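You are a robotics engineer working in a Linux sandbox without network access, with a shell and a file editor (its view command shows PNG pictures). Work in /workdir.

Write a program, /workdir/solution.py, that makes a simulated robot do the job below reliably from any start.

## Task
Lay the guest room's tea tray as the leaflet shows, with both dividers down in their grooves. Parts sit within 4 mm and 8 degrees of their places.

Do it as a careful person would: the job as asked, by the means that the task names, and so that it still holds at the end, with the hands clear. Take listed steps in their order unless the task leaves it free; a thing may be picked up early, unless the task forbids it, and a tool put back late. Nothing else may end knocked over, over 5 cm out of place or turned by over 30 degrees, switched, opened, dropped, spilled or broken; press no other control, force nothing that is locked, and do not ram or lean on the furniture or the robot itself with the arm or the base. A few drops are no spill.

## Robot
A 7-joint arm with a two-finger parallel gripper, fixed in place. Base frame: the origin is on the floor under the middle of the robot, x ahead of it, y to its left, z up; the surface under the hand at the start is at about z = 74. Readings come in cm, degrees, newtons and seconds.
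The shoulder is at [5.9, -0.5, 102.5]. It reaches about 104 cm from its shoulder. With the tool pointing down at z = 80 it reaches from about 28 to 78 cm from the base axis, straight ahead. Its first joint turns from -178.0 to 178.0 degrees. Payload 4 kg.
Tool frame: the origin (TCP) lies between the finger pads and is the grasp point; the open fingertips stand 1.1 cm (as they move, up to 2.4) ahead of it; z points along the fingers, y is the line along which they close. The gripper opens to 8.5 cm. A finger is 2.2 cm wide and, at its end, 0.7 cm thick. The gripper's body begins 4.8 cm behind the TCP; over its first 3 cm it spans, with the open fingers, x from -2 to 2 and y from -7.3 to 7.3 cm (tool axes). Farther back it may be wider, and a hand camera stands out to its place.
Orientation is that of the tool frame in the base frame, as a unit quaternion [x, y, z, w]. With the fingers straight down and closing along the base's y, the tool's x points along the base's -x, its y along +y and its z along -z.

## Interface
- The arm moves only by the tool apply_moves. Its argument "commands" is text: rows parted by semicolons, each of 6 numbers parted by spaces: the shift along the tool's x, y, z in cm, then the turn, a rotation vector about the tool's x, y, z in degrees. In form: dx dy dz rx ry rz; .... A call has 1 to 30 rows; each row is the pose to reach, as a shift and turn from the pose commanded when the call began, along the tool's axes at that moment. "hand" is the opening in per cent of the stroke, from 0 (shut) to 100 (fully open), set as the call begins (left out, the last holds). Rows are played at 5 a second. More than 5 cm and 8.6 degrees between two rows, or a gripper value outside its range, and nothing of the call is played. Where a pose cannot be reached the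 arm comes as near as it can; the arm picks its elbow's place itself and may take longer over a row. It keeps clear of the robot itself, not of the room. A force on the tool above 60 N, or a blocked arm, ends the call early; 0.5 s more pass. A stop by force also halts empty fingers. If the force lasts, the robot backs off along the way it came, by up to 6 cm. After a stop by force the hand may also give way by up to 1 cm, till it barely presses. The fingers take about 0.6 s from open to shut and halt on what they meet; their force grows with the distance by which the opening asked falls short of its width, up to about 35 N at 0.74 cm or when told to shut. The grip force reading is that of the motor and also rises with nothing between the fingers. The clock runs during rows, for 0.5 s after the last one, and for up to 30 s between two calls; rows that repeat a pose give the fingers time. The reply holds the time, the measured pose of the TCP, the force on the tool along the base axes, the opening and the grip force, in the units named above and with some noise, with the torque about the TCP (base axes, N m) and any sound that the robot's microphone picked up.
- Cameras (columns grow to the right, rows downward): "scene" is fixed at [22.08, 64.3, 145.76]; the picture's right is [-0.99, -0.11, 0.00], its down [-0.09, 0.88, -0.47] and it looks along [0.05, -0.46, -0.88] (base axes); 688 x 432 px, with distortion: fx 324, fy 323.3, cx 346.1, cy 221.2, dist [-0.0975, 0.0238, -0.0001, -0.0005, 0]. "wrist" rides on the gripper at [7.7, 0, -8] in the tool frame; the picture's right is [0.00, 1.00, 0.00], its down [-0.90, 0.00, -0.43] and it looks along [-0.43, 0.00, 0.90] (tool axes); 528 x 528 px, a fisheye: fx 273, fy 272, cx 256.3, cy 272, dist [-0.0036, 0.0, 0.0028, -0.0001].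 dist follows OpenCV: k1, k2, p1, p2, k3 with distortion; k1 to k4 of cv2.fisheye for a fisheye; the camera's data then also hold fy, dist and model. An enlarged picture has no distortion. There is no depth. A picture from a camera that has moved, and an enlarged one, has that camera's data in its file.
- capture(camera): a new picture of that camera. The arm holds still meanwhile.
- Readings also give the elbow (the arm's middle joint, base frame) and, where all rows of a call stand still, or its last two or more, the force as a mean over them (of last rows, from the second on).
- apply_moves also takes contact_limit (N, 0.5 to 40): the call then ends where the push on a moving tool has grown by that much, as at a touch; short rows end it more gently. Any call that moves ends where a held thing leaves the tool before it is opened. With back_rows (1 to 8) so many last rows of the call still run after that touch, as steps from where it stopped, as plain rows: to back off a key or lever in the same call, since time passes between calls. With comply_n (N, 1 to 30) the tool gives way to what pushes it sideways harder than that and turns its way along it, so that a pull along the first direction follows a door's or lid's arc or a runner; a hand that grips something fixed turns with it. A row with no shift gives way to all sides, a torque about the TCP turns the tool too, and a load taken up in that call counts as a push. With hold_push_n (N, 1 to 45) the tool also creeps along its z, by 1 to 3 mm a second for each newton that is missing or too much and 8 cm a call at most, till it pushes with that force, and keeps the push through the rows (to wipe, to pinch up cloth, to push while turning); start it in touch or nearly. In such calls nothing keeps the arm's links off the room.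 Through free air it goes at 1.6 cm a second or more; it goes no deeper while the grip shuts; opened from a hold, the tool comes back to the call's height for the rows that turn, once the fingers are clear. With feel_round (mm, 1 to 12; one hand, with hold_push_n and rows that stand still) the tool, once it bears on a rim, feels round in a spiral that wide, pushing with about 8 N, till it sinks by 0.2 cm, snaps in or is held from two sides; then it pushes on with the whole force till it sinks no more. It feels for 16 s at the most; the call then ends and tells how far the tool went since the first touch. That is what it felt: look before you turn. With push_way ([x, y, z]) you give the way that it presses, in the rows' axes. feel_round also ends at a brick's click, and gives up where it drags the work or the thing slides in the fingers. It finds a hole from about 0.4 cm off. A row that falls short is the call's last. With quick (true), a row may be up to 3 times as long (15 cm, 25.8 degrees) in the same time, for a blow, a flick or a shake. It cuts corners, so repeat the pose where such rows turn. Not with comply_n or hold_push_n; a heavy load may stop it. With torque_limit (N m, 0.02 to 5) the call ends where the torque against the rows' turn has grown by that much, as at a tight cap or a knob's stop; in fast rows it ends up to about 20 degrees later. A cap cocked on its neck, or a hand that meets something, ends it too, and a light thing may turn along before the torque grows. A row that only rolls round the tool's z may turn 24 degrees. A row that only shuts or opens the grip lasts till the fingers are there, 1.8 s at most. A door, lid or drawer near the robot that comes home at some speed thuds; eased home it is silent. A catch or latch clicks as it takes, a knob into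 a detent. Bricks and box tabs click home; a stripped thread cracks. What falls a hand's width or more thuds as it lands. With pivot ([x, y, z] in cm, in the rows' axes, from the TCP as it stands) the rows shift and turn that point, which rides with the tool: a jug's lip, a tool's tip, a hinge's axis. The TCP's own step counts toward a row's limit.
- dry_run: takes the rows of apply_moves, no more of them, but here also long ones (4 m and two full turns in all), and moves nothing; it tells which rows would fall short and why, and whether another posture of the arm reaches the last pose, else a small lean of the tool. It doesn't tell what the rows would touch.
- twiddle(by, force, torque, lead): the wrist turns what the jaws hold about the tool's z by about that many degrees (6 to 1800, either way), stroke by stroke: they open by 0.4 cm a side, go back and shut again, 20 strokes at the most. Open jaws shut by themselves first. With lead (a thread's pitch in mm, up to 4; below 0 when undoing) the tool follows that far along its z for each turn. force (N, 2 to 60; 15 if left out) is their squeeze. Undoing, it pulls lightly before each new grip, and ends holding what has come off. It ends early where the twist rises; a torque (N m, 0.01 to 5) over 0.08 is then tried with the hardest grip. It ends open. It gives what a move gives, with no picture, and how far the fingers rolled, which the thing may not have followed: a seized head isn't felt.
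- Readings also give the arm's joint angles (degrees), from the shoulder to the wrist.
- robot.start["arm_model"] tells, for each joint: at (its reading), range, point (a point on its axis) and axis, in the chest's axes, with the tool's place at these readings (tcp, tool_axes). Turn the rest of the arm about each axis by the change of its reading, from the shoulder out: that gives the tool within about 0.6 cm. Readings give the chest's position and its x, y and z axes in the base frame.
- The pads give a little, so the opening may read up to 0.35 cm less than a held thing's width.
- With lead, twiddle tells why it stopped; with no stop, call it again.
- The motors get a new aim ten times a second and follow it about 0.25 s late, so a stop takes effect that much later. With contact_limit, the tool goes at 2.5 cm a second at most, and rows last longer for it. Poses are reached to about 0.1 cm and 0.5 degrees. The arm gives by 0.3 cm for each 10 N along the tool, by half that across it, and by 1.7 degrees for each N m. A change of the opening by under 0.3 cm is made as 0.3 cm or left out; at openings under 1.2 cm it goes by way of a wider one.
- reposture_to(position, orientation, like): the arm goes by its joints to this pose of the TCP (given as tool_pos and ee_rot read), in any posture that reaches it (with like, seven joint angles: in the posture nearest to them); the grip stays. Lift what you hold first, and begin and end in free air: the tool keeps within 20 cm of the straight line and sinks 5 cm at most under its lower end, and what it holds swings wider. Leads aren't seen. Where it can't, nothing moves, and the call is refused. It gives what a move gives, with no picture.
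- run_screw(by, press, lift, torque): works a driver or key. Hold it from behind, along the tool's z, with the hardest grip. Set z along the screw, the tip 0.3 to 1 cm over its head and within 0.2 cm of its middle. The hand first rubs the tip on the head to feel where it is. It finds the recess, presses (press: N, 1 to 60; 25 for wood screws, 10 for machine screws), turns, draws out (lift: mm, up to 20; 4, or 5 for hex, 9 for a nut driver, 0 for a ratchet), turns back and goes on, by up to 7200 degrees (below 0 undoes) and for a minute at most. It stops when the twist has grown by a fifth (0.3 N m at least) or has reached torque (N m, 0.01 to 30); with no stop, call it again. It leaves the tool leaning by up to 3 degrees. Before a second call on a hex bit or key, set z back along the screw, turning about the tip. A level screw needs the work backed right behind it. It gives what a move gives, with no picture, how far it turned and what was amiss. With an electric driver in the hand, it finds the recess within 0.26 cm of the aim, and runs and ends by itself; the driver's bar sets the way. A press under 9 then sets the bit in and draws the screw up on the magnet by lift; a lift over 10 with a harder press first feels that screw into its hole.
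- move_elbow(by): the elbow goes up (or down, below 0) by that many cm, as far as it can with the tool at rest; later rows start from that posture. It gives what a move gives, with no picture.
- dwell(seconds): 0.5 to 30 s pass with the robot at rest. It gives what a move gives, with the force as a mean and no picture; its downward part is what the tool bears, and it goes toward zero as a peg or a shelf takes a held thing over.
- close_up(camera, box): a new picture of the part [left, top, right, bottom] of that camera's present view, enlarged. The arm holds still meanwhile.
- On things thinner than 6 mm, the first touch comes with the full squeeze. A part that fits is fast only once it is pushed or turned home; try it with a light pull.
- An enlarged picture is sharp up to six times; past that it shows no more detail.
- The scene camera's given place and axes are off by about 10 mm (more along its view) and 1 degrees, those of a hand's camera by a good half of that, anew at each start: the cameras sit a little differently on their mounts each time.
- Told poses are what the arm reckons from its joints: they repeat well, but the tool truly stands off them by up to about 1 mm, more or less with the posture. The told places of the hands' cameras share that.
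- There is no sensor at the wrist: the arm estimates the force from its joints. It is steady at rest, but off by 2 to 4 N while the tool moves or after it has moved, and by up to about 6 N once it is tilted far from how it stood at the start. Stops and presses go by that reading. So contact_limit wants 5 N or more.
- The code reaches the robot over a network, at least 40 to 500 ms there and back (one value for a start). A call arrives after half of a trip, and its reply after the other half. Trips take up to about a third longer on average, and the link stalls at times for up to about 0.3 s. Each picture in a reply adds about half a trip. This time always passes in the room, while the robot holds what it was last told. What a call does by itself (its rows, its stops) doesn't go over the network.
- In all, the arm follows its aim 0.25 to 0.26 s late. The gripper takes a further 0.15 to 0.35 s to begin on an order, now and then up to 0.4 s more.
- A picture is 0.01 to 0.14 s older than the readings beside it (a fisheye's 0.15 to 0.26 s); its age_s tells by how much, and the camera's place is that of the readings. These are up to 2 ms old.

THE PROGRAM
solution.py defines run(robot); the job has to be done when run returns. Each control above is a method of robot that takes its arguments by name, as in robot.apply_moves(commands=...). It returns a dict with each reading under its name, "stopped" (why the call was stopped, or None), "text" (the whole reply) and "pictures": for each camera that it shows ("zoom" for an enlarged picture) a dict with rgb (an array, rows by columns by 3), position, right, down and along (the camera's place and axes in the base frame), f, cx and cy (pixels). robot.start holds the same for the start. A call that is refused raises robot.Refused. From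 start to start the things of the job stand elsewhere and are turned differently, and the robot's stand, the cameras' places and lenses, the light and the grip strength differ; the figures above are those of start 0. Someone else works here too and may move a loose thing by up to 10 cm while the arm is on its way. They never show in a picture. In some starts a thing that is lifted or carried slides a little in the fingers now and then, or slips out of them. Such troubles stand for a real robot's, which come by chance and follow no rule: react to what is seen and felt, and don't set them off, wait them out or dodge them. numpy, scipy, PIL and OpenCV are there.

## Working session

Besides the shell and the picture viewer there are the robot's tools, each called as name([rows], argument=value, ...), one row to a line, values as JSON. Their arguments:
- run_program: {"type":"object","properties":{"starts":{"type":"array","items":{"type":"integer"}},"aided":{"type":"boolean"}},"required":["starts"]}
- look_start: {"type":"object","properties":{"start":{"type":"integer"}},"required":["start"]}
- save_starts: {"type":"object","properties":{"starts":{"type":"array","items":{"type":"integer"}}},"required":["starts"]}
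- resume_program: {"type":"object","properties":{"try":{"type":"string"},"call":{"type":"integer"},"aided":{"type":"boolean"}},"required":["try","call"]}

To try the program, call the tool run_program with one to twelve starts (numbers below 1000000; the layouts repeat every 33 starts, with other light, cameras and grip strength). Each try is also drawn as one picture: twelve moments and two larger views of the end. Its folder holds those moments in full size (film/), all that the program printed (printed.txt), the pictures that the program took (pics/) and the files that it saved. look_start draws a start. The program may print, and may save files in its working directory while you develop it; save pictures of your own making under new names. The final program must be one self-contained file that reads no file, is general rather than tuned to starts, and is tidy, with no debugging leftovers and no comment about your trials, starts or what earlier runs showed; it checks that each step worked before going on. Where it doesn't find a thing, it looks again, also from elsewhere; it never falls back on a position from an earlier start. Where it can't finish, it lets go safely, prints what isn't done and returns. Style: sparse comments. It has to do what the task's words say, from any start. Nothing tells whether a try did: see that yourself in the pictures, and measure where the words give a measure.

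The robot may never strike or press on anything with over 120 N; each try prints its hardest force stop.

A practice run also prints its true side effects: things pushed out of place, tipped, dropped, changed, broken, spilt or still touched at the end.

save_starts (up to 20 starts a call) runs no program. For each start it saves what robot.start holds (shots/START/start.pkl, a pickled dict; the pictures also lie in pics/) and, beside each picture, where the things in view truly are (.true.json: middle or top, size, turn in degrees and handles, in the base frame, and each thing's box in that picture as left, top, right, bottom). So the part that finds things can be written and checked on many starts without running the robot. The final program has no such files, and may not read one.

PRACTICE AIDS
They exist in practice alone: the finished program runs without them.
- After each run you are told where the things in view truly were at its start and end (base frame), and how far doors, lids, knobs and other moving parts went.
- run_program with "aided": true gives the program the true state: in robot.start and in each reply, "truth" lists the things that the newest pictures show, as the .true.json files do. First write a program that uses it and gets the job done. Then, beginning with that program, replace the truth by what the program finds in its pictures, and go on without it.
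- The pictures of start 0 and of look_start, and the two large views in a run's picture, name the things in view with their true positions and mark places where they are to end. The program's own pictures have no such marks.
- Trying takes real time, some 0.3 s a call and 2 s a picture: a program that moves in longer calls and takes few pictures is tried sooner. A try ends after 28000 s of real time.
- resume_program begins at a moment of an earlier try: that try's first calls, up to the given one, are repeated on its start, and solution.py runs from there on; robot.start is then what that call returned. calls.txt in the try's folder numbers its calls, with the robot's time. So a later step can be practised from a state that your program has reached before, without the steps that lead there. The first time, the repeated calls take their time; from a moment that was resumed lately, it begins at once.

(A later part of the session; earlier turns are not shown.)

```bash
cd /workdir; wc -l dev/p*.py; cat dev/build.sh; cat dev/p1_*.py dev/p2_*.py
```

```text
  125 dev/p1_geometry.py
  292 dev/p2_shapes.py
  352 dev/p3_vision.py
  151 dev/p4_arm.py
  372 dev/p5_room.py
  148 dev/p6_plan.py
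  211 dev/p7_task.py
    6 dev/pics.py
 1657 total
#!/bin/bash
cd /workdir; cat dev/p[0-9]_*.py > solution.py
[ "$1" = final ] || cat dev/dbg.py >> solution.py
[ -n "$2" ] && cat $2 >> solution.py
python3 -m py_compile solution.py && wc -l solution.py
"""Lays the guest room's tea tray as its leaflet shows. Lengths are in cm, angles in degrees."""
import collections
import contextlib
import functools
import itertools

import cv2
import numpy as np
from scipy.spatial.transform import Rotation

ALONG, ACROSS, UP = np.eye(3)
NONE = np.zeros(3)
DOWN = np.diag([1., -1., -1.])


# ---------------------------------------------------------------- geometry

def rot(axis, angle):
    return Rotation.from_euler(axis, angle, degrees=True).as_matrix()


def turn(vector):
    return Rotation.from_rotvec(vector, degrees=True).as_matrix()


def turn_of(R):
    return Rotation.from_matrix(R).as_rotvec(degrees=True)


def pose(p=(0, 0, 0), R=np.eye(3)):
    T = np.eye(4)
    T[:3, :3], T[:3, 3] = R, p
    return T


def inv(T):
    return pose(-T[:3, :3].T @ T[:3, 3], T[:3, :3].T)


def apply(T, points):
    return np.asarray(points, float) @ T[:3, :3].T + T[:3, 3]


def nudged(T, step):
    """T shifted and turned about its own origin, along the outer axes."""
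    return pose(T[:3, 3] + step[:3], turn(step[3:]) @ T[:3, :3])


def raised(T, height):
    return pose(height * UP) @ T


def norm(v):
    return np.linalg.norm(v, axis=-1)


def unit(v):
    return v / (norm(v)[..., None] + 1e-9)


def wrap(angle):
    return (angle + 180) % 360 - 180


def angle_between(a, b):
    return np.degrees(np.arccos(np.clip(unit(a) @ unit(b), -1, 1)))


def spread(low, high, step):
    return np.linspace(low, high, int(np.ceil((high - low) / step - 1e-6)) + 1)


def grid(*axes):
    return np.stack(np.meshgrid(*axes, indexing='ij'), -1).reshape(-1, len(axes))


class Solid:
    """A box with rounded upright edges; a full rounding makes it a cylinder."""

    def __init__(self, centre, size, rounding=0., R=np.eye(3)):
        self.pose, self.half, self.rounding = pose(centre, R), np.array(size) / 2, rounding

    def at(self, T):
        T = T @ self.pose
        return Solid(T[:3, 3], 2 * self.half, self.rounding, T[:3, :3])

    def distance(self, points):
        q = np.abs((points - self.pose[:3, 3]) @ self.pose[:3, :3]) - self.half
        x, y, z = q[..., 0] + self.rounding, q[..., 1] + self.rounding, q[..., 2]
        side = np.hypot(np.maximum(x, 0), np.maximum(y, 0)) + np.minimum(np.maximum(x, y), 0) - self.rounding
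        return np.hypot(np.maximum(side, 0), np.maximum(z, 0)) + np.minimum(np.maximum(side, z), 0)

    def surface(self, step):
        points = grid(*[spread(-h, h, step) for h in self.half])
        points = points[(np.abs(points) > self.half - 1e-6).any(1)]
        if self.rounding:
            core = np.clip(points[:, :2], self.rounding - self.half[:2], self.half[:2] - self.rounding)
            out = points[:, :2] - core
            points[:, :2] = core + unit(out) * np.minimum(norm(out), self.rounding)[:, None]
        return apply(self.pose, points)

    def hides(self, points, eye, grow=0.):
        """Whether the solid lies between the points and the eye."""
        start = apply(inv(self.pose), points)
        ray = apply(inv(self.pose), eye) - start + 1e-9
        a, b = (-self.half - grow - start) / ray, (self.half + grow - start) / ray
        near, far = np.minimum(a, b).max(1).clip(0), np.maximum(a, b).min(1).clip(None, 1)
        hit = near < far
        if self.rounding and hit.any():
            flat = ray[hit, :2]
            t = np.clip(-(start[hit, :2] * flat).sum(1) / (flat ** 2).sum(1), near[hit], far[hit])
            hit[hit] = self.distance(apply(self.pose, start[hit] + t[:, None] * ray[hit])) < grow
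        return hit


def placed(solids, T):
    return [solid.at(T) for solid in solids]


def clearance(points, solids):
    return min((solid.distance(points).min() for solid in solids), default=99.)


def near(solids, point, radius):
    return [solid for solid in solids if solid.distance(point) < radius]


# ---------------------------------------------------------------- what the things look like
# An edge sample is a row of five vectors: its point, its direction, the normals of the two faces
# that meet there, and the way from its brighter to its darker side (zero where that is open).

WHITE, GREEN, BROWN, YELLOW, RED, LID, WOOD, TRAY, BLUE = range(9)
# Hue, its tolerance, and the least and greatest saturation of each colour.
COLOURS = [(0, 360, -1, .17), (-148, 30, .2, 9), (-43, 28, .3, 9), (-85, 13, .16, 9), (-6, 15, .3, 9),
           (142, 25, .36, 9), (-68, 16, .21, 9), (-33, 25, .1, .6), (135, 30, .12, 9)]


def edge_rows(*columns):
    return np.stack(np.broadcast_arrays(*[np.asarray(c, float) for c in columns]), -2)


def line(a, b, face, other, darker=NONE, step=.3, trim=.2):
    a, b = np.array(a, float), np.array(b, float)
    along = unit(b - a)
    return edge_rows(a + spread(trim, norm(b - a) - trim, step)[:, None] * along, along, face, other, darker)


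def circle(radius, step=.3):
    angles = spread(0, 2 * np.pi, step / radius)[:-1]
    return np.stack([np.cos(angles), np.sin(angles), 0 * angles], 1)


def ring(centre, radius, face, wall=0, darker=0, step=.3):
    out = circle(radius, step)
    return edge_rows(centre + radius * out, np.cross(UP, out), face, wall * out if wall else face, darker * out)


def frame(centre, size, darker, step=.4, trim=.4):
    """The border of a level rectangle."""
    rows = []
    for axis, sign in itertools.product((0, 1), (-1, 1)):
        out, along = sign * np.eye(3)[axis], np.eye(3)[1 - axis] * size[1 - axis] / 2
        middle = centre + out * size[axis] / 2
        rows.append(line(middle - along, middle + along, UP, UP, darker * out, step, trim))
    return np.vstack(rows)


def box_edges(size, trim=.2):
    half, axes, rows = np.array(size) / 2, np.eye(3), []
    for i, a, b in itertools.product(range(3), (-1, 1), (-1, 1)):
        if size[i] > 1:
            face, other = a * axes[i - 1], b * axes[i - 2]
            middle = (face + other) * half
            rows.append(line(middle - axes[i] * half, middle + axes[i] * half, face, other, trim=trim))
    return np.vstack(rows)


def box_skin(size, step=.55):
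    half, points, normals = np.array(size) / 2, [], []
    for i, sign in itertools.product(range(3), (-1, 1)):
        face = grid(*[[sign * h] if k == i else spread(min(.3 - h, 0), max(h - .3, 0), step)
                      for k, h in enumerate(half)])
        points.append(face)
        normals.append(np.tile(sign * np.eye(3)[i], (len(face), 1)))
    return np.vstack(points), np.vstack(normals)


def band_edges(size, axis, limits, faces):
    """Both borders of a white band that crosses an axis of a box, on the given faces."""
    half, rows, across = np.array(size) / 2, [], np.eye(3)[axis]
    for face in np.array(faces, float):
        along = np.cross(face, across) * half
        for limit, sign in zip(limits, (-1, 1)):
            middle = face * half + limit * across
            rows.append(line(middle - along, middle + along, face, face, sign * across))
    return np.vstack(rows)


# A way to take a thing: the fingers close along the axis on the point, which their tips pass by bite.
Hold = collections.namedtuple('Hold', 'axis width point bite cost aside', defaults=[0])


class Shape:
    """A thing's edges, colours and solids about its middle.

    Cones are rows of (r, z, r, z). Rests are the ways it can lie, each with the span of headings that
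    look different; the first is the usual one. Alike are the turns that leave it the same. Rise is how far
    it has to move straight up to come free, sink how far it may slide home by its own weight, force the
    least grip that it wants, and cell the fineness with which it is searched for.
    """
    cones, is_round, handle = (), False, None
    rests = [(np.eye(3), 360)]
    alike = [np.eye(3), rot('z', 180)]
    rise, sink, force, cell = 2., .45, 10, .2

    def hull(self):
        return np.vstack([solid.surface(.6) for solid in self.solids])

    def levels(self):
        """One orientation for each side that it can lie on."""
        turns = [R @ alike for R, _ in self.rests for alike in self.alike]
        return list({tuple(R[2].round(2) + 0): R for R in turns}.values())

    @property
    def hiding(self):
        """The solids that can cover the thing's own edges."""
        return self.solids[:1] if self.cones else self.solids

    def outline(self, eye):
        sight = unit(eye - self.edges[:, 0])
        facing = np.maximum((self.edges[:, 2] * sight).sum(1), (self.edges[:, 3] * sight).sum(1))
        rows = [self.edges[facing > .18]]
        for r0, z0, r1, z1 in self.cones:
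            seen_at = r0 + (r1 - r0) * (eye[2] - z0) / (z1 - z0)
            if abs(seen_at) < .7 * norm(eye[:2]):
                for sign in (-1, 1):
                    out = rot('z', sign * np.degrees(np.arccos(seen_at / norm(eye[:2])))) @ unit(eye * [1, 1, 0])
                    rows.append(line(r0 * out + z0 * UP, r1 * out + z1 * UP, NONE, NONE))
        return np.vstack(rows)


class Carton(Shape):
    size = (3.4, 4.6, 8.8)
    rests = [(np.eye(3), 180), (rot('y', 90), 360), (rot('x', 90), 360), (rot('x', 180), 180)]
    holds = [Hold(axis, width, z * UP, bite, cost + extra + 12 * (1.4 - bite))
             for axis, width, cost in ((ACROSS, 4.6, 0), (ALONG, 3.4, 5))
             for z, extra in ((2, 0), (2.7, 10), (0, 15), (-2.3, 25)) for bite in (1.4, .9, .5)]
    rise, force = 5., 5

    def __init__(self, name, colour):
        self.name, self.colour = name, colour
        sides = [(1, 0, 0), (-1, 0, 0), (0, 1, 0), (0, -1, 0)]
        self.edges = np.vstack([box_edges(self.size), band_edges(self.size, 2, (.6, 3.62), sides),
                                band_edges(self.size, 1, (-.92, .92), [UP])])
        self.skin, self.normals = box_skin(self.size)
        y, z = self.skin[:, 1], self.skin[:, 2]
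        self.paint = np.where(((z > .6) & (z < 3.62)) | ((z > 4.3) & (np.abs(y) < .92)), WHITE, colour)
        self.solids = [Solid(NONE, self.size)]


class Biscuit(Shape):
    name, size, colour = 'biscuit carton', (6.2, 3., 1.8), RED
    rests = [(np.eye(3), 360), (rot('x', 90), 360), (rot('y', 90), 360)]
    alike = Shape.alike + [rot('x', 180), rot('y', 180)]
    holds = [Hold(axis, width, NONE, bite, cost + extra)
             for axis, width, cost in ((ACROSS, 3., 0), (ALONG, 6.2, 5), (UP, 1.8, 10))
             for bite, extra in ((.6, 0), (.4, 5), (.2, 10), (-.1, 30), (-.4, 60))]
    force = 5.5

    def __init__(self):
        self.edges = np.vstack([box_edges(self.size), band_edges(self.size, 0, (-.88, 2.75), [UP, (0, -1, 0)]),
                                band_edges(self.size, 0, (-2.75, .88), [(0, 1, 0), -UP])])
        self.skin, self.normals = box_skin(self.size)
        x = self.skin[:, 0] * np.where(self.normals @ [0, 1, -1] > 0, -1, 1)
        self.paint = np.where((x > -.88) & (x < 2.75), WHITE, RED)
        self.solids = [Solid(NONE, self.size)]


class Divider(Shape):
    name, size, colour = 'divider', (.4, 5.6, 5.), WOOD
    rests = [(rot('y', 90), 180)]
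    alike = Biscuit.alike
    holds = ([Hold(ACROSS, 5.6, end * z * UP, bite, cost)
              for end in (-1, 1) for z, bite, cost in ((.9, 1.4, 0), (1.4, 1, 15), (1.9, .6, 30))]
             + [Hold(ALONG, .4, NONE, bite, 40 - 20 * bite) for bite in (.5, -.2, -.9, -1.5)]
             # Lying flat, it is pinched between the corners of the fingertips.
             + [Hold(ACROSS, 5.6, z * UP, .15, 90, aside) for z in (-1.6, 1.6) for aside in (-1.1, 1.1)]
             + [Hold(UP, 5., NONE, .15, 100, aside) for aside in (-1.1, 1.1)])
    rise, sink = 5., 1.4

    def __init__(self):
        self.edges = box_edges(self.size, trim=.45)
        self.skin, self.normals = box_skin(self.size)
        self.paint = np.full(len(self.skin), WOOD)
        self.solids = [Solid(NONE, self.size[::-1], .4, rot('y', 90))]

    def outline(self, eye):
        rows = [super().outline(eye)]
        for corner, sign in itertools.product(grid([0], [-2.4, 2.4], [-2.1, 2.1]), (-1, 1)):
            out = sign * unit(np.cross(ALONG, eye - corner))
            if (out * corner)[1:].min() > 0:
                rows.append(line(corner + .4 * out - .1 * ALONG, corner + .4 * out + .1 * ALONG, NONE, NONE, NONE, .07, 0))
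        return np.vstack(rows)


class Pot(Shape):
    name, size, colour = 'milk pot', (3.8, 3.8, 2.5), LID
    cones, is_round = [(1.45, -1.25, 1.75, 1.1)], True
    rests = [(np.eye(3), 1), (rot('y', 80), 360), (rot('y', 180), 1)]
    alike = [rot('z', a) for a in range(0, 360, 20)]
    holds = [Hold(rot('z', a) @ ALONG, width, z * UP, bite, cost) for a in range(0, 180, 20)
             for width, z, bite, cost in ((3.8, 1.1, 1.7, 0), (3.8, 1.1, 1.2, 8), (3.8, 1.1, .6, 20), (3.1, -.5, .5, 50))]

    def __init__(self):
        self.edges = np.vstack([ring(1.3 * UP, 1.93, UP, 1, step=.2), ring(-1.25 * UP, 1.45, -UP, 1)])
        lid = np.vstack([r * circle(r, .45) for r in (.6, 1.2, 1.6)]) + 1.25 * UP
        out = circle(1.6, .6)
        self.skin = np.vstack([lid, 1.5 * out - .7 * UP, 1.65 * out + .4 * UP, out - 1.25 * UP])
        self.normals = np.vstack([np.tile(UP, (len(lid), 1)), out, out, np.tile(-UP, (len(out), 1))])
        self.paint = np.where(np.arange(len(self.skin)) < len(lid), LID, WHITE)
        self.solids = [Solid(1.1 * UP, (3.8, 3.8, .3), 1.9), Solid(.4 * UP, (3.3, 3.3, 1.6), 1.65),
                       Solid(NONE, (2.9, 2.9, 2.5), 1.45)]


class Handle(Shape):
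    """A cup's handle, in the cup's frame."""
    name, colour, thickness = 'handle', WHITE, .52

    def __init__(self, body):
        bend = np.radians(spread(-90, 90, 10))
        self.core = np.array([(x, 0, -1.56) for x in (3.2, 3.5, 3.8)]
                             + [(4.08 + 1.85 * np.cos(a), 0, .29 + 1.85 * np.sin(a)) for a in bend]
                             + [(x, 0, 2.14) for x in (3.8, 3.5, 3.2)])
        self.skin, self.solids = self.core, [body]
        self.normals, self.paint = np.tile(UP, (len(self.skin), 1)), np.full(len(self.skin), WHITE)

    def outline(self, eye):
        sight = unit(eye - self.core[12])
        out = unit(np.cross(unit(np.gradient(self.core, axis=0)), sight))
        ahead = unit(ALONG - sight[0] * sight)
        fan = np.array([turn(sight * a) @ ahead for a in (-60, -30, 0, 30, 60)])
        middles = np.vstack([self.core, self.core, np.tile(self.core[(self.core @ ahead).argmax()], (5, 1))])
        out = np.vstack([out, -out, fan])
        points = middles + self.thickness * out
        free = norm(np.cross(points[:, None] - self.core, sight)).min(1) > self.thickness - .06
        return edge_rows(points, np.cross(out, sight), NONE, NONE, NONE)[free]


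class Cup(Shape):
    """The handle points along x."""
    name, size, colour = 'cup', (5.7, 5.7, 6.4), WHITE
    cones = [(2.7, -2.6, 2.87, 3.2)]
    rests = [(np.eye(3), 360), (rot('x', 90) @ rot('z', -25), 360), (rot('x', 90) @ rot('z', 205), 360)]
    alike = [np.eye(3)]
    holds = [Hold(rot('z', a) @ ACROSS, 5.7, z * UP, bite, abs(a) / 4 + cost)
             for a in range(-60, 61, 15) for z, bite, cost in ((1.7, 1.6, 0), (2.2, 1.2, 12))]

    def __init__(self):
        self.edges = np.vstack([ring(3.2 * UP, 2.87, UP, 0, 1), ring(3.2 * UP, 2.55, UP, 0, -1),
                                ring(-2.95 * UP, 2.64, -UP, 1.8)])
        self.solids = [Solid(.2 * UP, (5.6, 5.6, 6), 2.8), Solid(-2.9 * UP, (5.2, 5.2, .6), 2.6),
                       Solid((4.2, 0, .29), (4.5, 4.7, 1.05), 2.2, rot('x', 90))]
        self.handle, out = Handle(self.solids[0]), circle(2.7, .6)
        self.skin = np.vstack([2.7 * out + 3.2 * UP, 2 * out + 3.2 * UP, out[::2] + 3.2 * UP, self.handle.skin])
        self.normals, self.paint = np.tile(UP, (len(self.skin), 1)), np.full(len(self.skin), WHITE)

    def outline(self, eye):
        return np.vstack([super().outline(eye), self.handle.outline(eye)])


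class Rack(Shape):
    """The dividers' stand, about the middle of its underside."""
    name, size, colour = 'rack', (6.9, 7.4, 2), WOOD
    rests = [(np.eye(3), 180)]

    def __init__(self):
        self.edges = np.vstack([frame(2 * UP, (6.85, 7.3), 0)] + [frame((x, 0, 5.6), (.4, 5.6), 0) for x in (-1.8, 1.8)])
        self.skin = grid(spread(-3, 3, .6), spread(-3.2, 3.2, .8), [2.])
        self.normals, self.paint = np.tile(UP, (len(self.skin), 1)), np.full(len(self.skin), WOOD)
        self.solids = [Solid(UP, (6.9, 7.4, 2))]


class Tray(Shape):
    """Its origin is the middle of its underside; y points to the box. Its first two solids are floors."""
    name, size, colour = 'tray', (30, 20, 1.5), TRAY
    cell = .6

    def __init__(self):
        rows = [frame((0, 0, 1.5), (29.85, 19.83), 1, .6, 1.),
                frame((0, 5.8, 4.95), (16.43, 6.85), 1), frame((0, 5.8, 4.95), (15.53, 6.11), -1)]
        for side in (-1, 1):
            rows += [ring((9.8 * side, -4.8, 1.5), 3.1, UP, 0, -1, .4),
                     ring((12.4 * side, 5.8, 1.5), 1.82, UP, 0, -1, .4),
                     frame((2.4 * side, -5, 1.5), (3.6, 6.8), -1)]
        self.edges = np.vstack(rows)
        self.skin = grid(spread(-14, 14, 2), spread(-9, 9, 2), [1.5])
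        self.normals, self.paint = np.tile(UP, (len(self.skin), 1)), np.full(len(self.skin), TRAY)
        self.solids = [Solid((0, 0, .75), self.size), Solid((0, 5.8, 1), (16.5, 7, 2))]
        for side in (-1, 1):
            self.solids += [Solid((0, 5.8 + 3.2 * side, 2.5), (16.5, .6, 5)), Solid((7.95 * side, 5.8, 2.5), (.6, 7, 5))]


class Board(Shape):
    """Its origin is the middle of its top."""
    name, size = 'board', (78, 34, .9)

    def __init__(self):
        self.edges = frame(NONE, self.size, 0, 1., 3.)
        self.solids = [Solid(-.45 * UP, self.size)]


def offset(shape, T, goal):
    """How far a thing is from a goal: the shift and the least turn."""
    turns = [norm(turn_of(T[:3, :3] @ R @ goal[:3, :3].T)) for R in shape.alike]
    return norm(T[:3, 3] - goal[:3, 3]), angle_between(T[:3, 2], goal[:3, 2]) if shape.is_round else min(turns)
```

```bash
cd /workdir; cat dev/p3_*.py
```

```text
# ---------------------------------------------------------------- pictures

def camera_pose(picture):
    axes = np.stack([picture['right'], picture['down'], picture['along']], 1)
    return pose(picture['position'], Rotation.from_matrix(axes).as_matrix())


class View:
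    """An enlarged, and so undistorted, picture of the hand's camera."""

    def __init__(self, picture, hand=()):
        self.image = picture['rgb'].astype(np.float32)
        self.told = self.pose = camera_pose(picture)
        self.f, self.centre = picture['f'], np.array([picture['cx'], picture['cy']])
        self.hand = list(hand)
        self.blurs, self.white = {}, None

    @property
    def eye(self):
        return self.pose[:3, 3]

    def project(self, points):
        seen = apply(inv(self.pose), points)
        return seen[..., :2] / np.maximum(seen[..., 2:], .1) * self.f + self.centre

    def scale(self, points):
        """Pixels per cm."""
        return self.f / np.maximum((points - self.eye) @ self.pose[:3, 2], .1)

    def shows(self, points, solids=(), grow=-.08):
        pixels = self.project(points)
        ok = (pixels > 4).all(1) & (pixels < np.array(self.image.shape[1::-1]) - 5).all(1)
        for solid, margin in [(s, .15) for s in self.hand] + [(s, grow) for s in solids]:
            if ok.any():
                ok[ok] = ~solid.hides(points[ok], self.eye, margin)
        return ok

    def clear_of(self, points, solids):
        """Whether the line of sight through each point misses the solids, also behind the point."""
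        return self.shows(self.eye + 2 * (points - self.eye), solids, .3)

    def blurred(self, sigma):
        level = max(0, round(2 * np.log2(sigma / .7)))
        if level not in self.blurs:
            self.blurs[level] = cv2.GaussianBlur(self.image, (0, 0), .7 * 2 ** (level / 2))
        return self.blurs[level]

    def balance(self, board_points=None):
        """Takes the picture's white point from the blue of the board."""
        if board_points is not None and len(board_points) > 20:
            blue = chroma(sample(self.blurred(2), self.project(board_points)[None])[0])
        else:
            rgb = self.blurred(2)[::5, ::5].reshape(-1, 3)
            blue = chroma(rgb[rgb.mean(1) >= min(60, rgb.mean())])
            warmth = blue @ [1, -1]
            blue = blue[warmth < np.percentile(warmth, 1) + .25]
        self.white = np.median(blue, 0) + [.17, -.18]

    def likeness(self, rgb, colour, washed_out=0.):
        """From 0 to 1. Glare shifts light colours or washes them out; then they count as much as given."""
        hue, tolerance, least, most = COLOURS[colour]
        glare = np.clip((rgb[..., :2].min(-1) - 195) / 35, 0, 1) * (colour in (YELLOW, WOOD))
        tint = chroma(rgb) - self.white
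        off = np.abs(wrap(np.degrees(np.arctan2(tint[..., 1], tint[..., 0])) - hue)) - 20 * glare
        depth = norm(tint)
        alike = np.prod(np.clip([(tolerance - off) / 8, (depth - least) / .1, (most - depth) / .1], -.5, .5) + .5, 0)
        return np.maximum(alike, washed_out * glare).astype(np.float32)


def chroma(rgb):
    return np.log((rgb[..., ::2] + 6) / (rgb[..., 1:2] + 6))


def sample(image, pixels):
    pixels = pixels.astype(np.float32)
    return cv2.remap(image, pixels[..., 0], pixels[..., 1], cv2.INTER_LINEAR)


def visible_edges(view, shape, T, solids):
    """The shape's edge points that the view shows, their normals in the picture, and which are polar."""
    edges = shape.outline(apply(inv(T), view.eye))
    edges = edges[view.shows(apply(T, edges[:, 0]), [s.at(T) for s in shape.hiding] + list(solids))]
    pixels = view.project(apply(T, edges[:, 0]))
    along = view.project(apply(T, edges[:, 0] + .01 * edges[:, 1])) - pixels
    normals = unit(along)[:, ::-1] * [1, -1]
    darker = view.project(apply(T, edges[:, 0] + .01 * edges[:, 4])) - pixels
    normals[(darker * normals).sum(1) < 0] *= -1
    long_enough = norm(along) > .003 * view.scale(apply(T, edges[:, 0]))
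    return edges[long_enough, 0], normals[long_enough], edges[long_enough, 4].any(1)


def visible_skin(view, shape, T, solids):
    facing = (unit(apply(inv(T), view.eye) - shape.skin) * shape.normals).sum(1)
    ok = (facing > .25) & view.shows(apply(T, shape.skin), solids)
    return apply(T, shape.skin[ok]), shape.paint[ok], facing[ok]


def find_edges(view, points, normals, polar, reach):
    """Searches across each edge point for a step in the picture. Gives its pixel and its contrast."""
    pixels = view.project(points)
    step = np.maximum(reach * view.scale(points) / 10, .35)
    ticks, each = np.arange(-12, 13), np.arange(len(points))
    profile = sample(view.blurred(np.median(step)),
                     pixels[:, None] + normals[:, None] * (ticks * step[:, None])[..., None])
    drop = profile[:, :-2] - profile[:, 2:]
    strength = np.where(polar[:, None], drop.sum(2) / 3 ** .5, norm(drop))
    peaks = (strength[:, 1:-1] >= strength[:, :-2]) & (strength[:, 1:-1] > strength[:, 2:])
    best = (peaks * np.sqrt(strength[:, 1:-1].clip(0)) * np.exp(-(ticks[2:-2] / 11) ** 2)).argmax(1)
    a, b, c = (strength[each, best + k] for k in range(3))
    offset = (ticks[2:-2][best] + np.clip(.5 * (a - c) / np.minimum(a - 2 * b + c, -1e-6), -1, 1)) * step
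    contrast = peaks[each, best] * b / np.minimum(step, 1.5) / (profile[each, best + 2].mean(1) + 40)
    return pixels + normals * offset[:, None], contrast


def match_edges(views, shape, T, solids, reach):
    matches = []
    for view in views:
        points, normals, polar = visible_edges(view, shape, T, solids)
        if len(points) > 3:
            found, contrast = find_edges(view, apply(T, points), normals, polar, reach)
            matches.append((view, points, normals, found, np.clip(contrast / .06 - .3, 0, 1)))
    return matches


def misfit(matches, T):
    return np.concatenate([((view.project(apply(T, points)) - found) * normals).sum(1) / view.scale(apply(T, points))
                           for view, points, normals, found, _ in matches])


def robust_step(residual, x, weights, sigma, spreads):
    """One outlier-proof Gauss-Newton step; x is drawn to zero with the given spreads."""
    r = residual(x)
    J = np.stack([(residual(x + 1e-4 * e) - r) / 1e-4 for e in np.eye(len(x))], 1)
    prior, dx = 1 / np.square(spreads), np.zeros(len(x))
    for widen in (2.5, 1.8, 1.3, 1, 1):
        w = weights / (1 + ((r + J @ dx) / (sigma * widen)) ** 2) ** 2 / (2 * sigma) ** 2
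        dx = -np.linalg.solve(J.T @ (w[:, None] * J) + np.diag(prior), J.T @ (w * r) + prior * x)
    return x + dx


def fit_pose(views, shape, start, solids=(), reaches=(.5, .4, .3, .2, .15), spreads=(1, 1, 1, 10, 10, 10),
             joint=None):
    """Draws the shape's edges onto those in the views.

    The spreads tell how far it may shift along and turn about the axes of the joint's frame.
    """
    def moved(x):
        return joint @ nudged(pose(), x) @ inv(joint) @ start

    x, joint = np.zeros(6), pose(start[:3, 3]) if joint is None else joint
    for reach in reaches:
        matches = match_edges(views, shape, moved(x), solids, reach)
        if matches:
            weights = np.concatenate([m[4] for m in matches])
            x = robust_step(lambda y: misfit(matches, moved(y)), x, weights, reach / 4, spreads)
    return moved(x)


def calibrate(views, tray_shape, tray):
    """Finds how the camera really sits on the hand, with the tray as the target. Gives both poses."""
    def place(x):
        mount = nudged(pose(), x[:6])
        for view in views:
            view.pose = view.told @ mount
        return mount, nudged(tray, x[6:])

    x = np.zeros(12)
    for reach in (1.6, 1.6, 1.2, 1.2, .8, .8, .5, .5, .3, .3, .2, .2):
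        matches = match_edges(views, tray_shape, place(x)[1], (), reach)
        weights = np.concatenate([m[4] for m in matches]) / 10
        x = robust_step(lambda y: misfit(matches, place(y)[1]), x, weights, reach / 4,
                        [1, 1, 1, 1, 1, 1, 5, 5, .03, .02, .02, 10])
    return place(x)


def edge_support(views, shape, T, solids=()):
    """The share of the visible edge points that the views confirm, and their number."""
    good = []
    for match in match_edges(views, shape, T, solids, .25):
        tolerance = .08 + 1.2 / match[0].scale(T[:3, 3])
        good.append(match[4] * np.exp(-(misfit([match], T) / tolerance) ** 2))
    count = sum(map(len, good))
    return (np.concatenate(good).sum() / (count + 5) if good else 0.), count


def colour_support(views, shape, T, solids=()):
    """How well the views show the shape's colours where they should be."""
    sums = np.zeros((len(COLOURS), 2))
    for view in views:
        points, paint, facing = visible_skin(view, shape, T, solids)
        for colour in set(paint):
            rgb = sample(view.blurred(1), view.project(points[paint == colour])[None])[0]
            sums[colour] += view.likeness(rgb, colour, .6) @ facing[paint == colour], facing[paint == colour].sum()
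    sums[shape.colour] *= 3
    return sums[:, 0].sum() / (sums[:, 1].sum() + 1)


def true_to_handle(views, shape, T, solids):
    """The pose turned about the thing's own axis to where the views show its handle, if it has one."""
    def evidence(T):
        white = colour_support(views, shape.handle, T, solids + placed(shape.hiding, T))
        return .5 * white + (edge_support(views, shape.handle, T, solids)[0] if white > .3 else 0)

    return max((T @ pose(R=rot('z', angle)) for angle in range(0, 360, 3)), key=evidence) if shape.handle else T


# ---------------------------------------------------------------- searching

class Plan:
    """A view laid out on a level plane: cells along the base's x and y about a centre."""

    def __init__(self, view, centre, cells, cell):
        self.view, self.centre, self.cells, self.cell = view, np.array(centre, float), cells, cell
        ticks = np.arange(-cells, cells + 1) * cell
        self.points = grid(ticks, ticks, [0.]).reshape(len(ticks), len(ticks), 3) + centre
        self.shown = view.shows(self.points.reshape(-1, 3)).reshape(len(ticks), -1)
        self.image = sample(view.blurred(max(.7, .5 * cell * view.scale(self.centre))), view.project(self.points))

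    def cells_of(self, points):
        eye = self.view.eye
        on_plane = eye + (points - eye) * ((self.centre[2] - eye[2]) / (points[:, 2:] - eye[2]))
        return (on_plane - self.centre)[:, :2] / self.cell + self.cells

    def colours(self, colour):
        return self.view.likeness(self.image, colour) * self.shown

    def edges(self):
        """Edge strength for eight directions of the edge's normal."""
        gx, gy = (cv2.Sobel(self.image, -1, *order) / (self.image.mean(2, keepdims=True) + 40)
                  for order in ((0, 1), (1, 0)))
        xx, yy, xy = (gx * gx).sum(2), (gy * gy).sum(2), (gx * gy).sum(2)
        power = xx + yy + 1e-6
        power_max = cv2.dilate(power, np.ones((3, 3), np.uint8))
        strength = np.clip(np.sqrt(power) / .6, 0, 1) * np.sqrt(power / power_max) * self.shown
        return np.array([strength * (((xx - yy) * np.cos(a) + 2 * xy * np.sin(a)) / power).clip(0) ** 2
                         for a in np.arange(8) * np.pi / 4], np.float32)


def smooth(layer, cells):
    return cv2.GaussianBlur(layer.astype(np.float32), (0, 0), cells)


def peaks(score, points, count, apart):
    """The points of the highest scores, no two of them close together."""
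    found = []
    while len(found) < count and score.max() > .01:
        found.append(points[np.unravel_index(score.argmax(), score.shape)])
        score = score * (norm(points - found[-1]) > apart)
    return found


def tray_hints(view, centre):
    """Places where the tray's colour shows amid the board's."""
    plan = Plan(view, centre, 75, .8)
    return peaks(smooth(plan.colours(TRAY), 7) * smooth(plan.colours(BLUE), 16), plan.points, 2, 10)


def hints(views, shape, centre, radius, likely, twins):
    """Places about the centre where a patch of the shape's colour shows, or for a cup its rim."""
    cell = .3
    height = 6.4 if shape.colour == WHITE else min(.7 * shape.size[2], 4.5)
    plans = [Plan(view, centre + height * UP, int(radius / cell), cell) for view in views]
    seen = np.maximum(sum(plan.shown for plan in plans), 1)
    disc = cv2.getStructuringElement(cv2.MORPH_ELLIPSE, (31, 31))
    patches = 0
    for plan in plans:
        unexplained = plan.view.clear_of(plan.points.reshape(-1, 3), twins).reshape(seen.shape)
        colour = smooth(plan.colours(shape.colour) * unexplained, 1.5)
        patches += (colour - cv2.dilate(cv2.morphologyEx(colour, cv2.MORPH_OPEN, disc), disc[::3, ::3])).clip(0)
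    score = smooth(patches / seen, 5)
    if shape.colour == WHITE:
        edges, out = sum(plan.edges() for plan in plans) / seen, circle(2.75)
        bins = np.round(np.arctan2(out[:, 1], out[:, 0]) * 8 / np.pi).astype(int) % 8
        score = .25 * score + np.mean([np.roll(edges[b], -np.round(o[:2] * 2.8 / cell).astype(int), (0, 1))
                                       for b, o in zip(bins, out)], 0)
    elif WHITE in shape.paint:
        score *= .5 + smooth(sum(plan.colours(WHITE) for plan in plans) / seen, 5)
    return peaks(score * likely(plans[0].points), plans[0].points, 6, 3.5)


def sweep(views, shape, start, span, solids):
    """Tries all headings and small shifts about the start pose. Gives the two likeliest poses."""
    shifts, top = 14, apply(start, shape.skin)[:, 2].max()
    headings = np.arange(0, span, 5 if shape.cell > .3 else 10)
    poses = [nudged(start, np.array([0, 0, 0, 0, 0, h])) for h in headings]
    sums = np.zeros((2, len(poses), 2 * shifts + 1, 2 * shifts + 1))
    counts = np.full((2, len(poses), 1, 1), 10.)
    cells = shifts + int((norm(shape.hull).max() + 3) / shape.cell)
    for view in views:
        plan = Plan(view, [*start[:2, 3], top], cells, shape.cell)
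        paints = sorted(set(shape.paint))
        layers = plan.edges(), np.array([plan.colours(c) * (.5 + .5 * (c == shape.colour)) for c in paints])
        windows = [np.lib.stride_tricks.sliding_window_view(m, sums.shape[2:], (1, 2)) for m in layers]
        for k, T in enumerate(poses):
            edges = shape.outline(apply(inv(T), view.eye))[::2]
            edges = edges[view.shows(apply(T, edges[:, 0]), [s.at(T) for s in shape.hiding] + solids)]
            at = plan.cells_of(apply(T, edges[:, 0]))
            along = plan.cells_of(apply(T, edges[:, 0] + .01 * edges[:, 1])) - at
            bins = np.round(np.arctan2(along[:, 0], -along[:, 1]) * 8 / np.pi).astype(int) % 8
            skin, paint, _ = (a[::2] for a in visible_skin(view, shape, T, solids))
            for m, (layer, cell) in enumerate([(bins, at), (np.searchsorted(paints, paint), plan.cells_of(skin))]):
                cell = np.round(cell).astype(int) - shifts
                ok = ((cell >= 0) & (cell < windows[m].shape[1])).all(1)
                sums[m, k] += windows[m][layer[ok], cell[ok, 0], cell[ok, 1]].sum(0)
                counts[m, k] += ok.sum()
    score = sums[0] / counts[0] + .35 * sums[1] / counts[1]
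    found = []
    for _ in range(min(2, len(poses))):
        k, i, j = np.unravel_index(score.argmax(), score.shape)
        found.append((score[k, i, j], pose([(i - shifts) * shape.cell, (j - shifts) * shape.cell, 0]) @ poses[k]))
        score[np.abs(wrap((headings - headings[k]) * 360 / span)) < 50] = 0
    return found


def tumble(views, shape, centre, solids, twins):
    """Poses of any tilt near the centre that cover most of the shape's colours, save those of its twins."""
    cell, reach = .4, np.array([22, 22, 20])
    points = centre + cell * grid(*[np.arange(-n, n + 1) for n in reach])
    paints = sorted(set(shape.paint))
    pick = np.linspace(0, len(shape.skin) - 1, min(len(shape.skin), 170)).astype(int)
    skin, normals, paint = shape.skin[pick], shape.normals[pick], np.searchsorted(paints, shape.paint[pick])
    votes = []
    for view in views:
        rgb = sample(view.blurred(1.5), view.project(points).reshape(2 * reach[0] + 1, -1, 2)).reshape(-1, 3)
        counted = view.shows(points, solids) & view.clear_of(points, twins)
        votes.append([(view.likeness(rgb, colour, .6) - .4) * counted for colour in paints])
    votes = np.where(np.min([solid.distance(points) for solid in solids], 0) < -.8, -.3, votes)

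    def scores(turns, places):
        R = turns.as_matrix()
        cells = np.round((skin @ R.transpose(0, 2, 1) + (places - centre)[:, None]) / cell).astype(int) + reach
        index = np.ravel_multi_index(cells.transpose(2, 0, 1), 2 * reach + 1, mode='clip')
        return sum((vote[paint, index] * ((unit(view.eye - places)[:, None] @ R)[:, 0] @ normals.T).clip(0)).sum(1)
                   for view, vote in zip(views, votes))

    rng, kept, brood = np.random.default_rng(0), 80, 24
    turns, places = Rotation.from_quat(rng.normal(size=(5000, 4))), centre + rng.uniform(-1, 1, (5000, 3)) * [3, 3, 5]
    best = scores(turns, places).argsort()[-kept:]
    for step in np.geomspace(1, .12, 18):
        parents = np.repeat(best, brood)
        change = step * rng.normal(size=(len(parents), 6)) * (np.arange(len(parents)) % brood > 0)[:, None]
        turns, places = Rotation.from_rotvec(.3 * change[:, 3:]) * turns[parents], places[parents] + .8 * change[:, :3]
        score = scores(turns, places)
        best = score.reshape(kept, brood).argmax(1) + brood * np.arange(kept)
    found = []
    for k in best[np.argsort(-score[best])]:
        T = pose(places[k], turns[k].as_matrix())
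        if all(np.dot(offset(shape, T, other), (12, 1)) > 15 for other in found):
            found.append(T)
    return found[:10]
```

```bash
cd /workdir; cat dev/p4_*.py
```

```text
# ---------------------------------------------------------------- the arm

OPEN = 8.5
UPPER_ARM, FOREARM, WRIST_TO_TCP = 42.1, 31.4, 31.
REACH = 72.3
HOUSINGS = [Solid((0, 0, -23), (8, 8, 26.4), 4), Solid((8.1, 0, -9.5), (3.4, 2.8, 3.2)),
            Solid((-4, 0, -10), (2.4, 4, 3.7)), Solid((5.7, 0, -14.8), (4.6, 9.2, 2.8))]


class Trouble(Exception):
    """A step did not work; the part has to be looked for and tried again."""


def tip_ahead(opening):
    return np.sqrt(5.715 ** 2 - (opening / 2 - .49) ** 2) - 3.25


def finger_solids(opening):
    def link(a, b, width):
        way = np.subtract(b, a)
        return Solid((0, *np.add(a, b) / 2), (width, 1.3, norm(way) + 1), R=rot('x', -np.degrees(np.arctan2(*way))))

    half, tip = opening / 2, tip_ahead(opening)
    finger = [Solid((0, half + .375, tip - 1.9), (2.2, .75, 3.8)), Solid((0, half + .65, tip - 2.3), (1.5, 1.3, 3.4)),
              Solid((0, half + 1.55, tip - 5), (2.8, 3.1, 2)),
              link((5.5 + .17 * half, -7 - .4 * half), (half + 2.5, tip - 5.1), 2.8),
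              link((1.3, -7.7), (half + .8, tip - 4.7), 3.9)]
    return finger + [s.at(pose(R=rot('z', 180))) for s in finger] + [Solid((0, 0, -7.4), (4, 7, 5.2))]


@functools.lru_cache(None)
def hand_points(opening):
    return np.vstack([s.surface(1.1) for s in finger_solids(opening)[:2] + finger_solids(opening)[5:7]]
                     + [s.surface(2) for s in finger_solids(opening) + HOUSINGS[1:]] + [HOUSINGS[0].surface(3.5)])


def heading_and_lean(T):
    """Splits a tool's orientation into a heading about the upright and a lean that follows it."""
    z, w = Rotation.from_matrix(T[:3, :3] @ DOWN).as_quat()[2:]
    heading = 2 * np.degrees(np.arctan2(z, w))
    return heading, turn_of(T[:3, :3] @ DOWN @ rot('z', -heading))


def backed(T, distance):
    return T @ pose(-distance * UP)


class Arm:
    def __init__(self, robot):
        self.robot, self.reading = robot, robot.start
        joints = robot.start['arm_model']['point']
        self.shoulder = np.array([*joints[0][:2], joints[1][2]]) + robot.start['chest position']
        self.lens = robot.start['pictures']['wrist']
        self.camera = inv(self.pose) @ camera_pose(self.lens)
        self.mount = pose()

    @property
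    def pose(self):
        return pose(self.reading['tool_pos'], Rotation.from_quat(self.reading['ee_rot']).as_matrix())

    @property
    def opening(self):
        return self.reading['opening']

    @property
    def squeezes(self):
        return self.reading['gripper_force'] > 1.5 and self.opening > .05

    def bearing(self, point):
        return np.degrees(np.arctan2(*(point - self.shoulder)[1::-1]))

    def wrist(self, T):
        return T[:3, 3] - WRIST_TO_TCP * T[:3, 2]

    def twist(self, T):
        """About what the last joint reads at this pose."""
        return wrap(heading_and_lean(T)[0] - self.bearing(self.wrist(T)))

    def reaches(self, T, limit=REACH):
        way = self.wrist(T) - self.shoulder
        span = norm(way)
        if not 28 < span < limit or norm(way[:2]) < 18:
            return False
        slope = np.arcsin(way[2] / span) - np.arccos((span ** 2 + FOREARM ** 2 - UPPER_ARM ** 2) / (2 * span * FOREARM))
        return angle_between(np.r_[unit(way[:2]) * np.cos(slope), np.sin(slope)], T[:3, 2]) < 112

    def eased(self, T, limit=REACH):
        """The pose, leaned about the TCP as far as it takes to reach it."""
        way = (T[:3, 3] - self.shoulder) * [1, 1, 0]
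        axis = np.cross(unit(way), UP) * np.sign(norm(way) - 45)
        leaned = (nudged(T, np.r_[NONE, angle * axis]) for angle in range(60))
        return next((G for G in leaned if self.reaches(G, limit)), T)

    def way_to(self, goal, pace=4.4):
        """Poses on the straight line to the goal, turning the way that the last joint allows."""
        here = self.pose
        (first, lean), (_, last_lean) = heading_and_lean(here), heading_and_lean(goal)
        wound = self.bearing(self.wrist(here)) + self.reading['joint angles'][6]
        first, last = wound + wrap(first - wound), self.bearing(self.wrist(goal)) + self.twist(goal)
        turning = np.hypot(last - first, norm(last_lean - lean)) + min(abs(last - first), norm(last_lean - lean)) / 2
        count = int(max(norm(goal[:3, 3] - here[:3, 3]) / pace, turning / min(8, 3 * pace))) + 1
        return [pose(here[:3, 3] + t * (goal[:3, 3] - here[:3, 3]),
                     turn(lean + t * (last_lean - lean)) @ rot('z', first + t * (last - first)) @ DOWN)
                for t in np.arange(1, count + 1) / count]

    def follow(self, poses, pace=4.5, **options):
        """Moves through the poses by at most pace a row. Gives why the arm stopped early, if it did."""
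        dense = [self.pose]
        for goal in poses:
            last = dense[-1]
            step = np.r_[goal[:3, 3] - last[:3, 3], turn_of(goal[:3, :3] @ last[:3, :3].T)]
            count = int(max(norm(step[:3]) / pace, norm(step[3:]) / 8.1)) + 1
            dense += [nudged(last, step * k / count) for k in range(1, count + 1)]
        dense = dense[1:]
        while dense:
            rows = [inv(self.pose) @ T for T in dense[:29]]
            text = '; '.join(' '.join(f'{v:.3f}' for v in (*T[:3, 3], *turn_of(T[:3, :3]))) for T in rows + rows[-1:])
            try:
                self.reading = self.robot.apply_moves(commands=text, **options)
            except self.robot.Refused as refusal:
                raise Trouble(f'a move was refused: {refusal}')
            if self.reading['stopped']:
                return self.reading['stopped']
            dense = dense[29:]
        return None

    def move(self, poses, pace=4.5, **options):
        stopped = self.follow(poses, pace, **options)
        if stopped or norm(self.pose[:3, 3] - poses[-1][:3, 3]) > .6:
            raise Trouble(f'the arm stopped short: {stopped or "out of reach"}')

    def grip(self, opening):
        hand = float(np.clip(100 * opening / OPEN, 0, 100))
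        for _ in range(2):
            self.reading = self.robot.apply_moves(commands='0 0 0 0 0 0', hand=round(hand, 1))
            if not self.reading['stopped']:
                break

    def look(self, centre, radius):
        """An enlarged picture of what lies within the radius of a point."""
        seen = apply(inv(self.pose @ self.camera @ self.mount), centre)
        pixel = self.lens['f'] * np.arctan2(norm(seen[:2]), seen[2]) * unit(seen[:2]) + [self.lens['cx'], self.lens['cy']]
        half = max(self.lens['f'] * np.arctan(radius / norm(seen)), 44)
        size = np.array(self.lens['rgb'].shape[1::-1])
        pixel = np.clip(pixel, half, size - half)
        reply = self.robot.close_up(camera='wrist', box=[int(v) for v in (*(pixel - half), *(pixel + half))])
        view = View(reply['pictures']['zoom'], [s.at(self.pose) for s in finger_solids(self.opening)])
        view.pose = view.told @ self.mount
        return view
```

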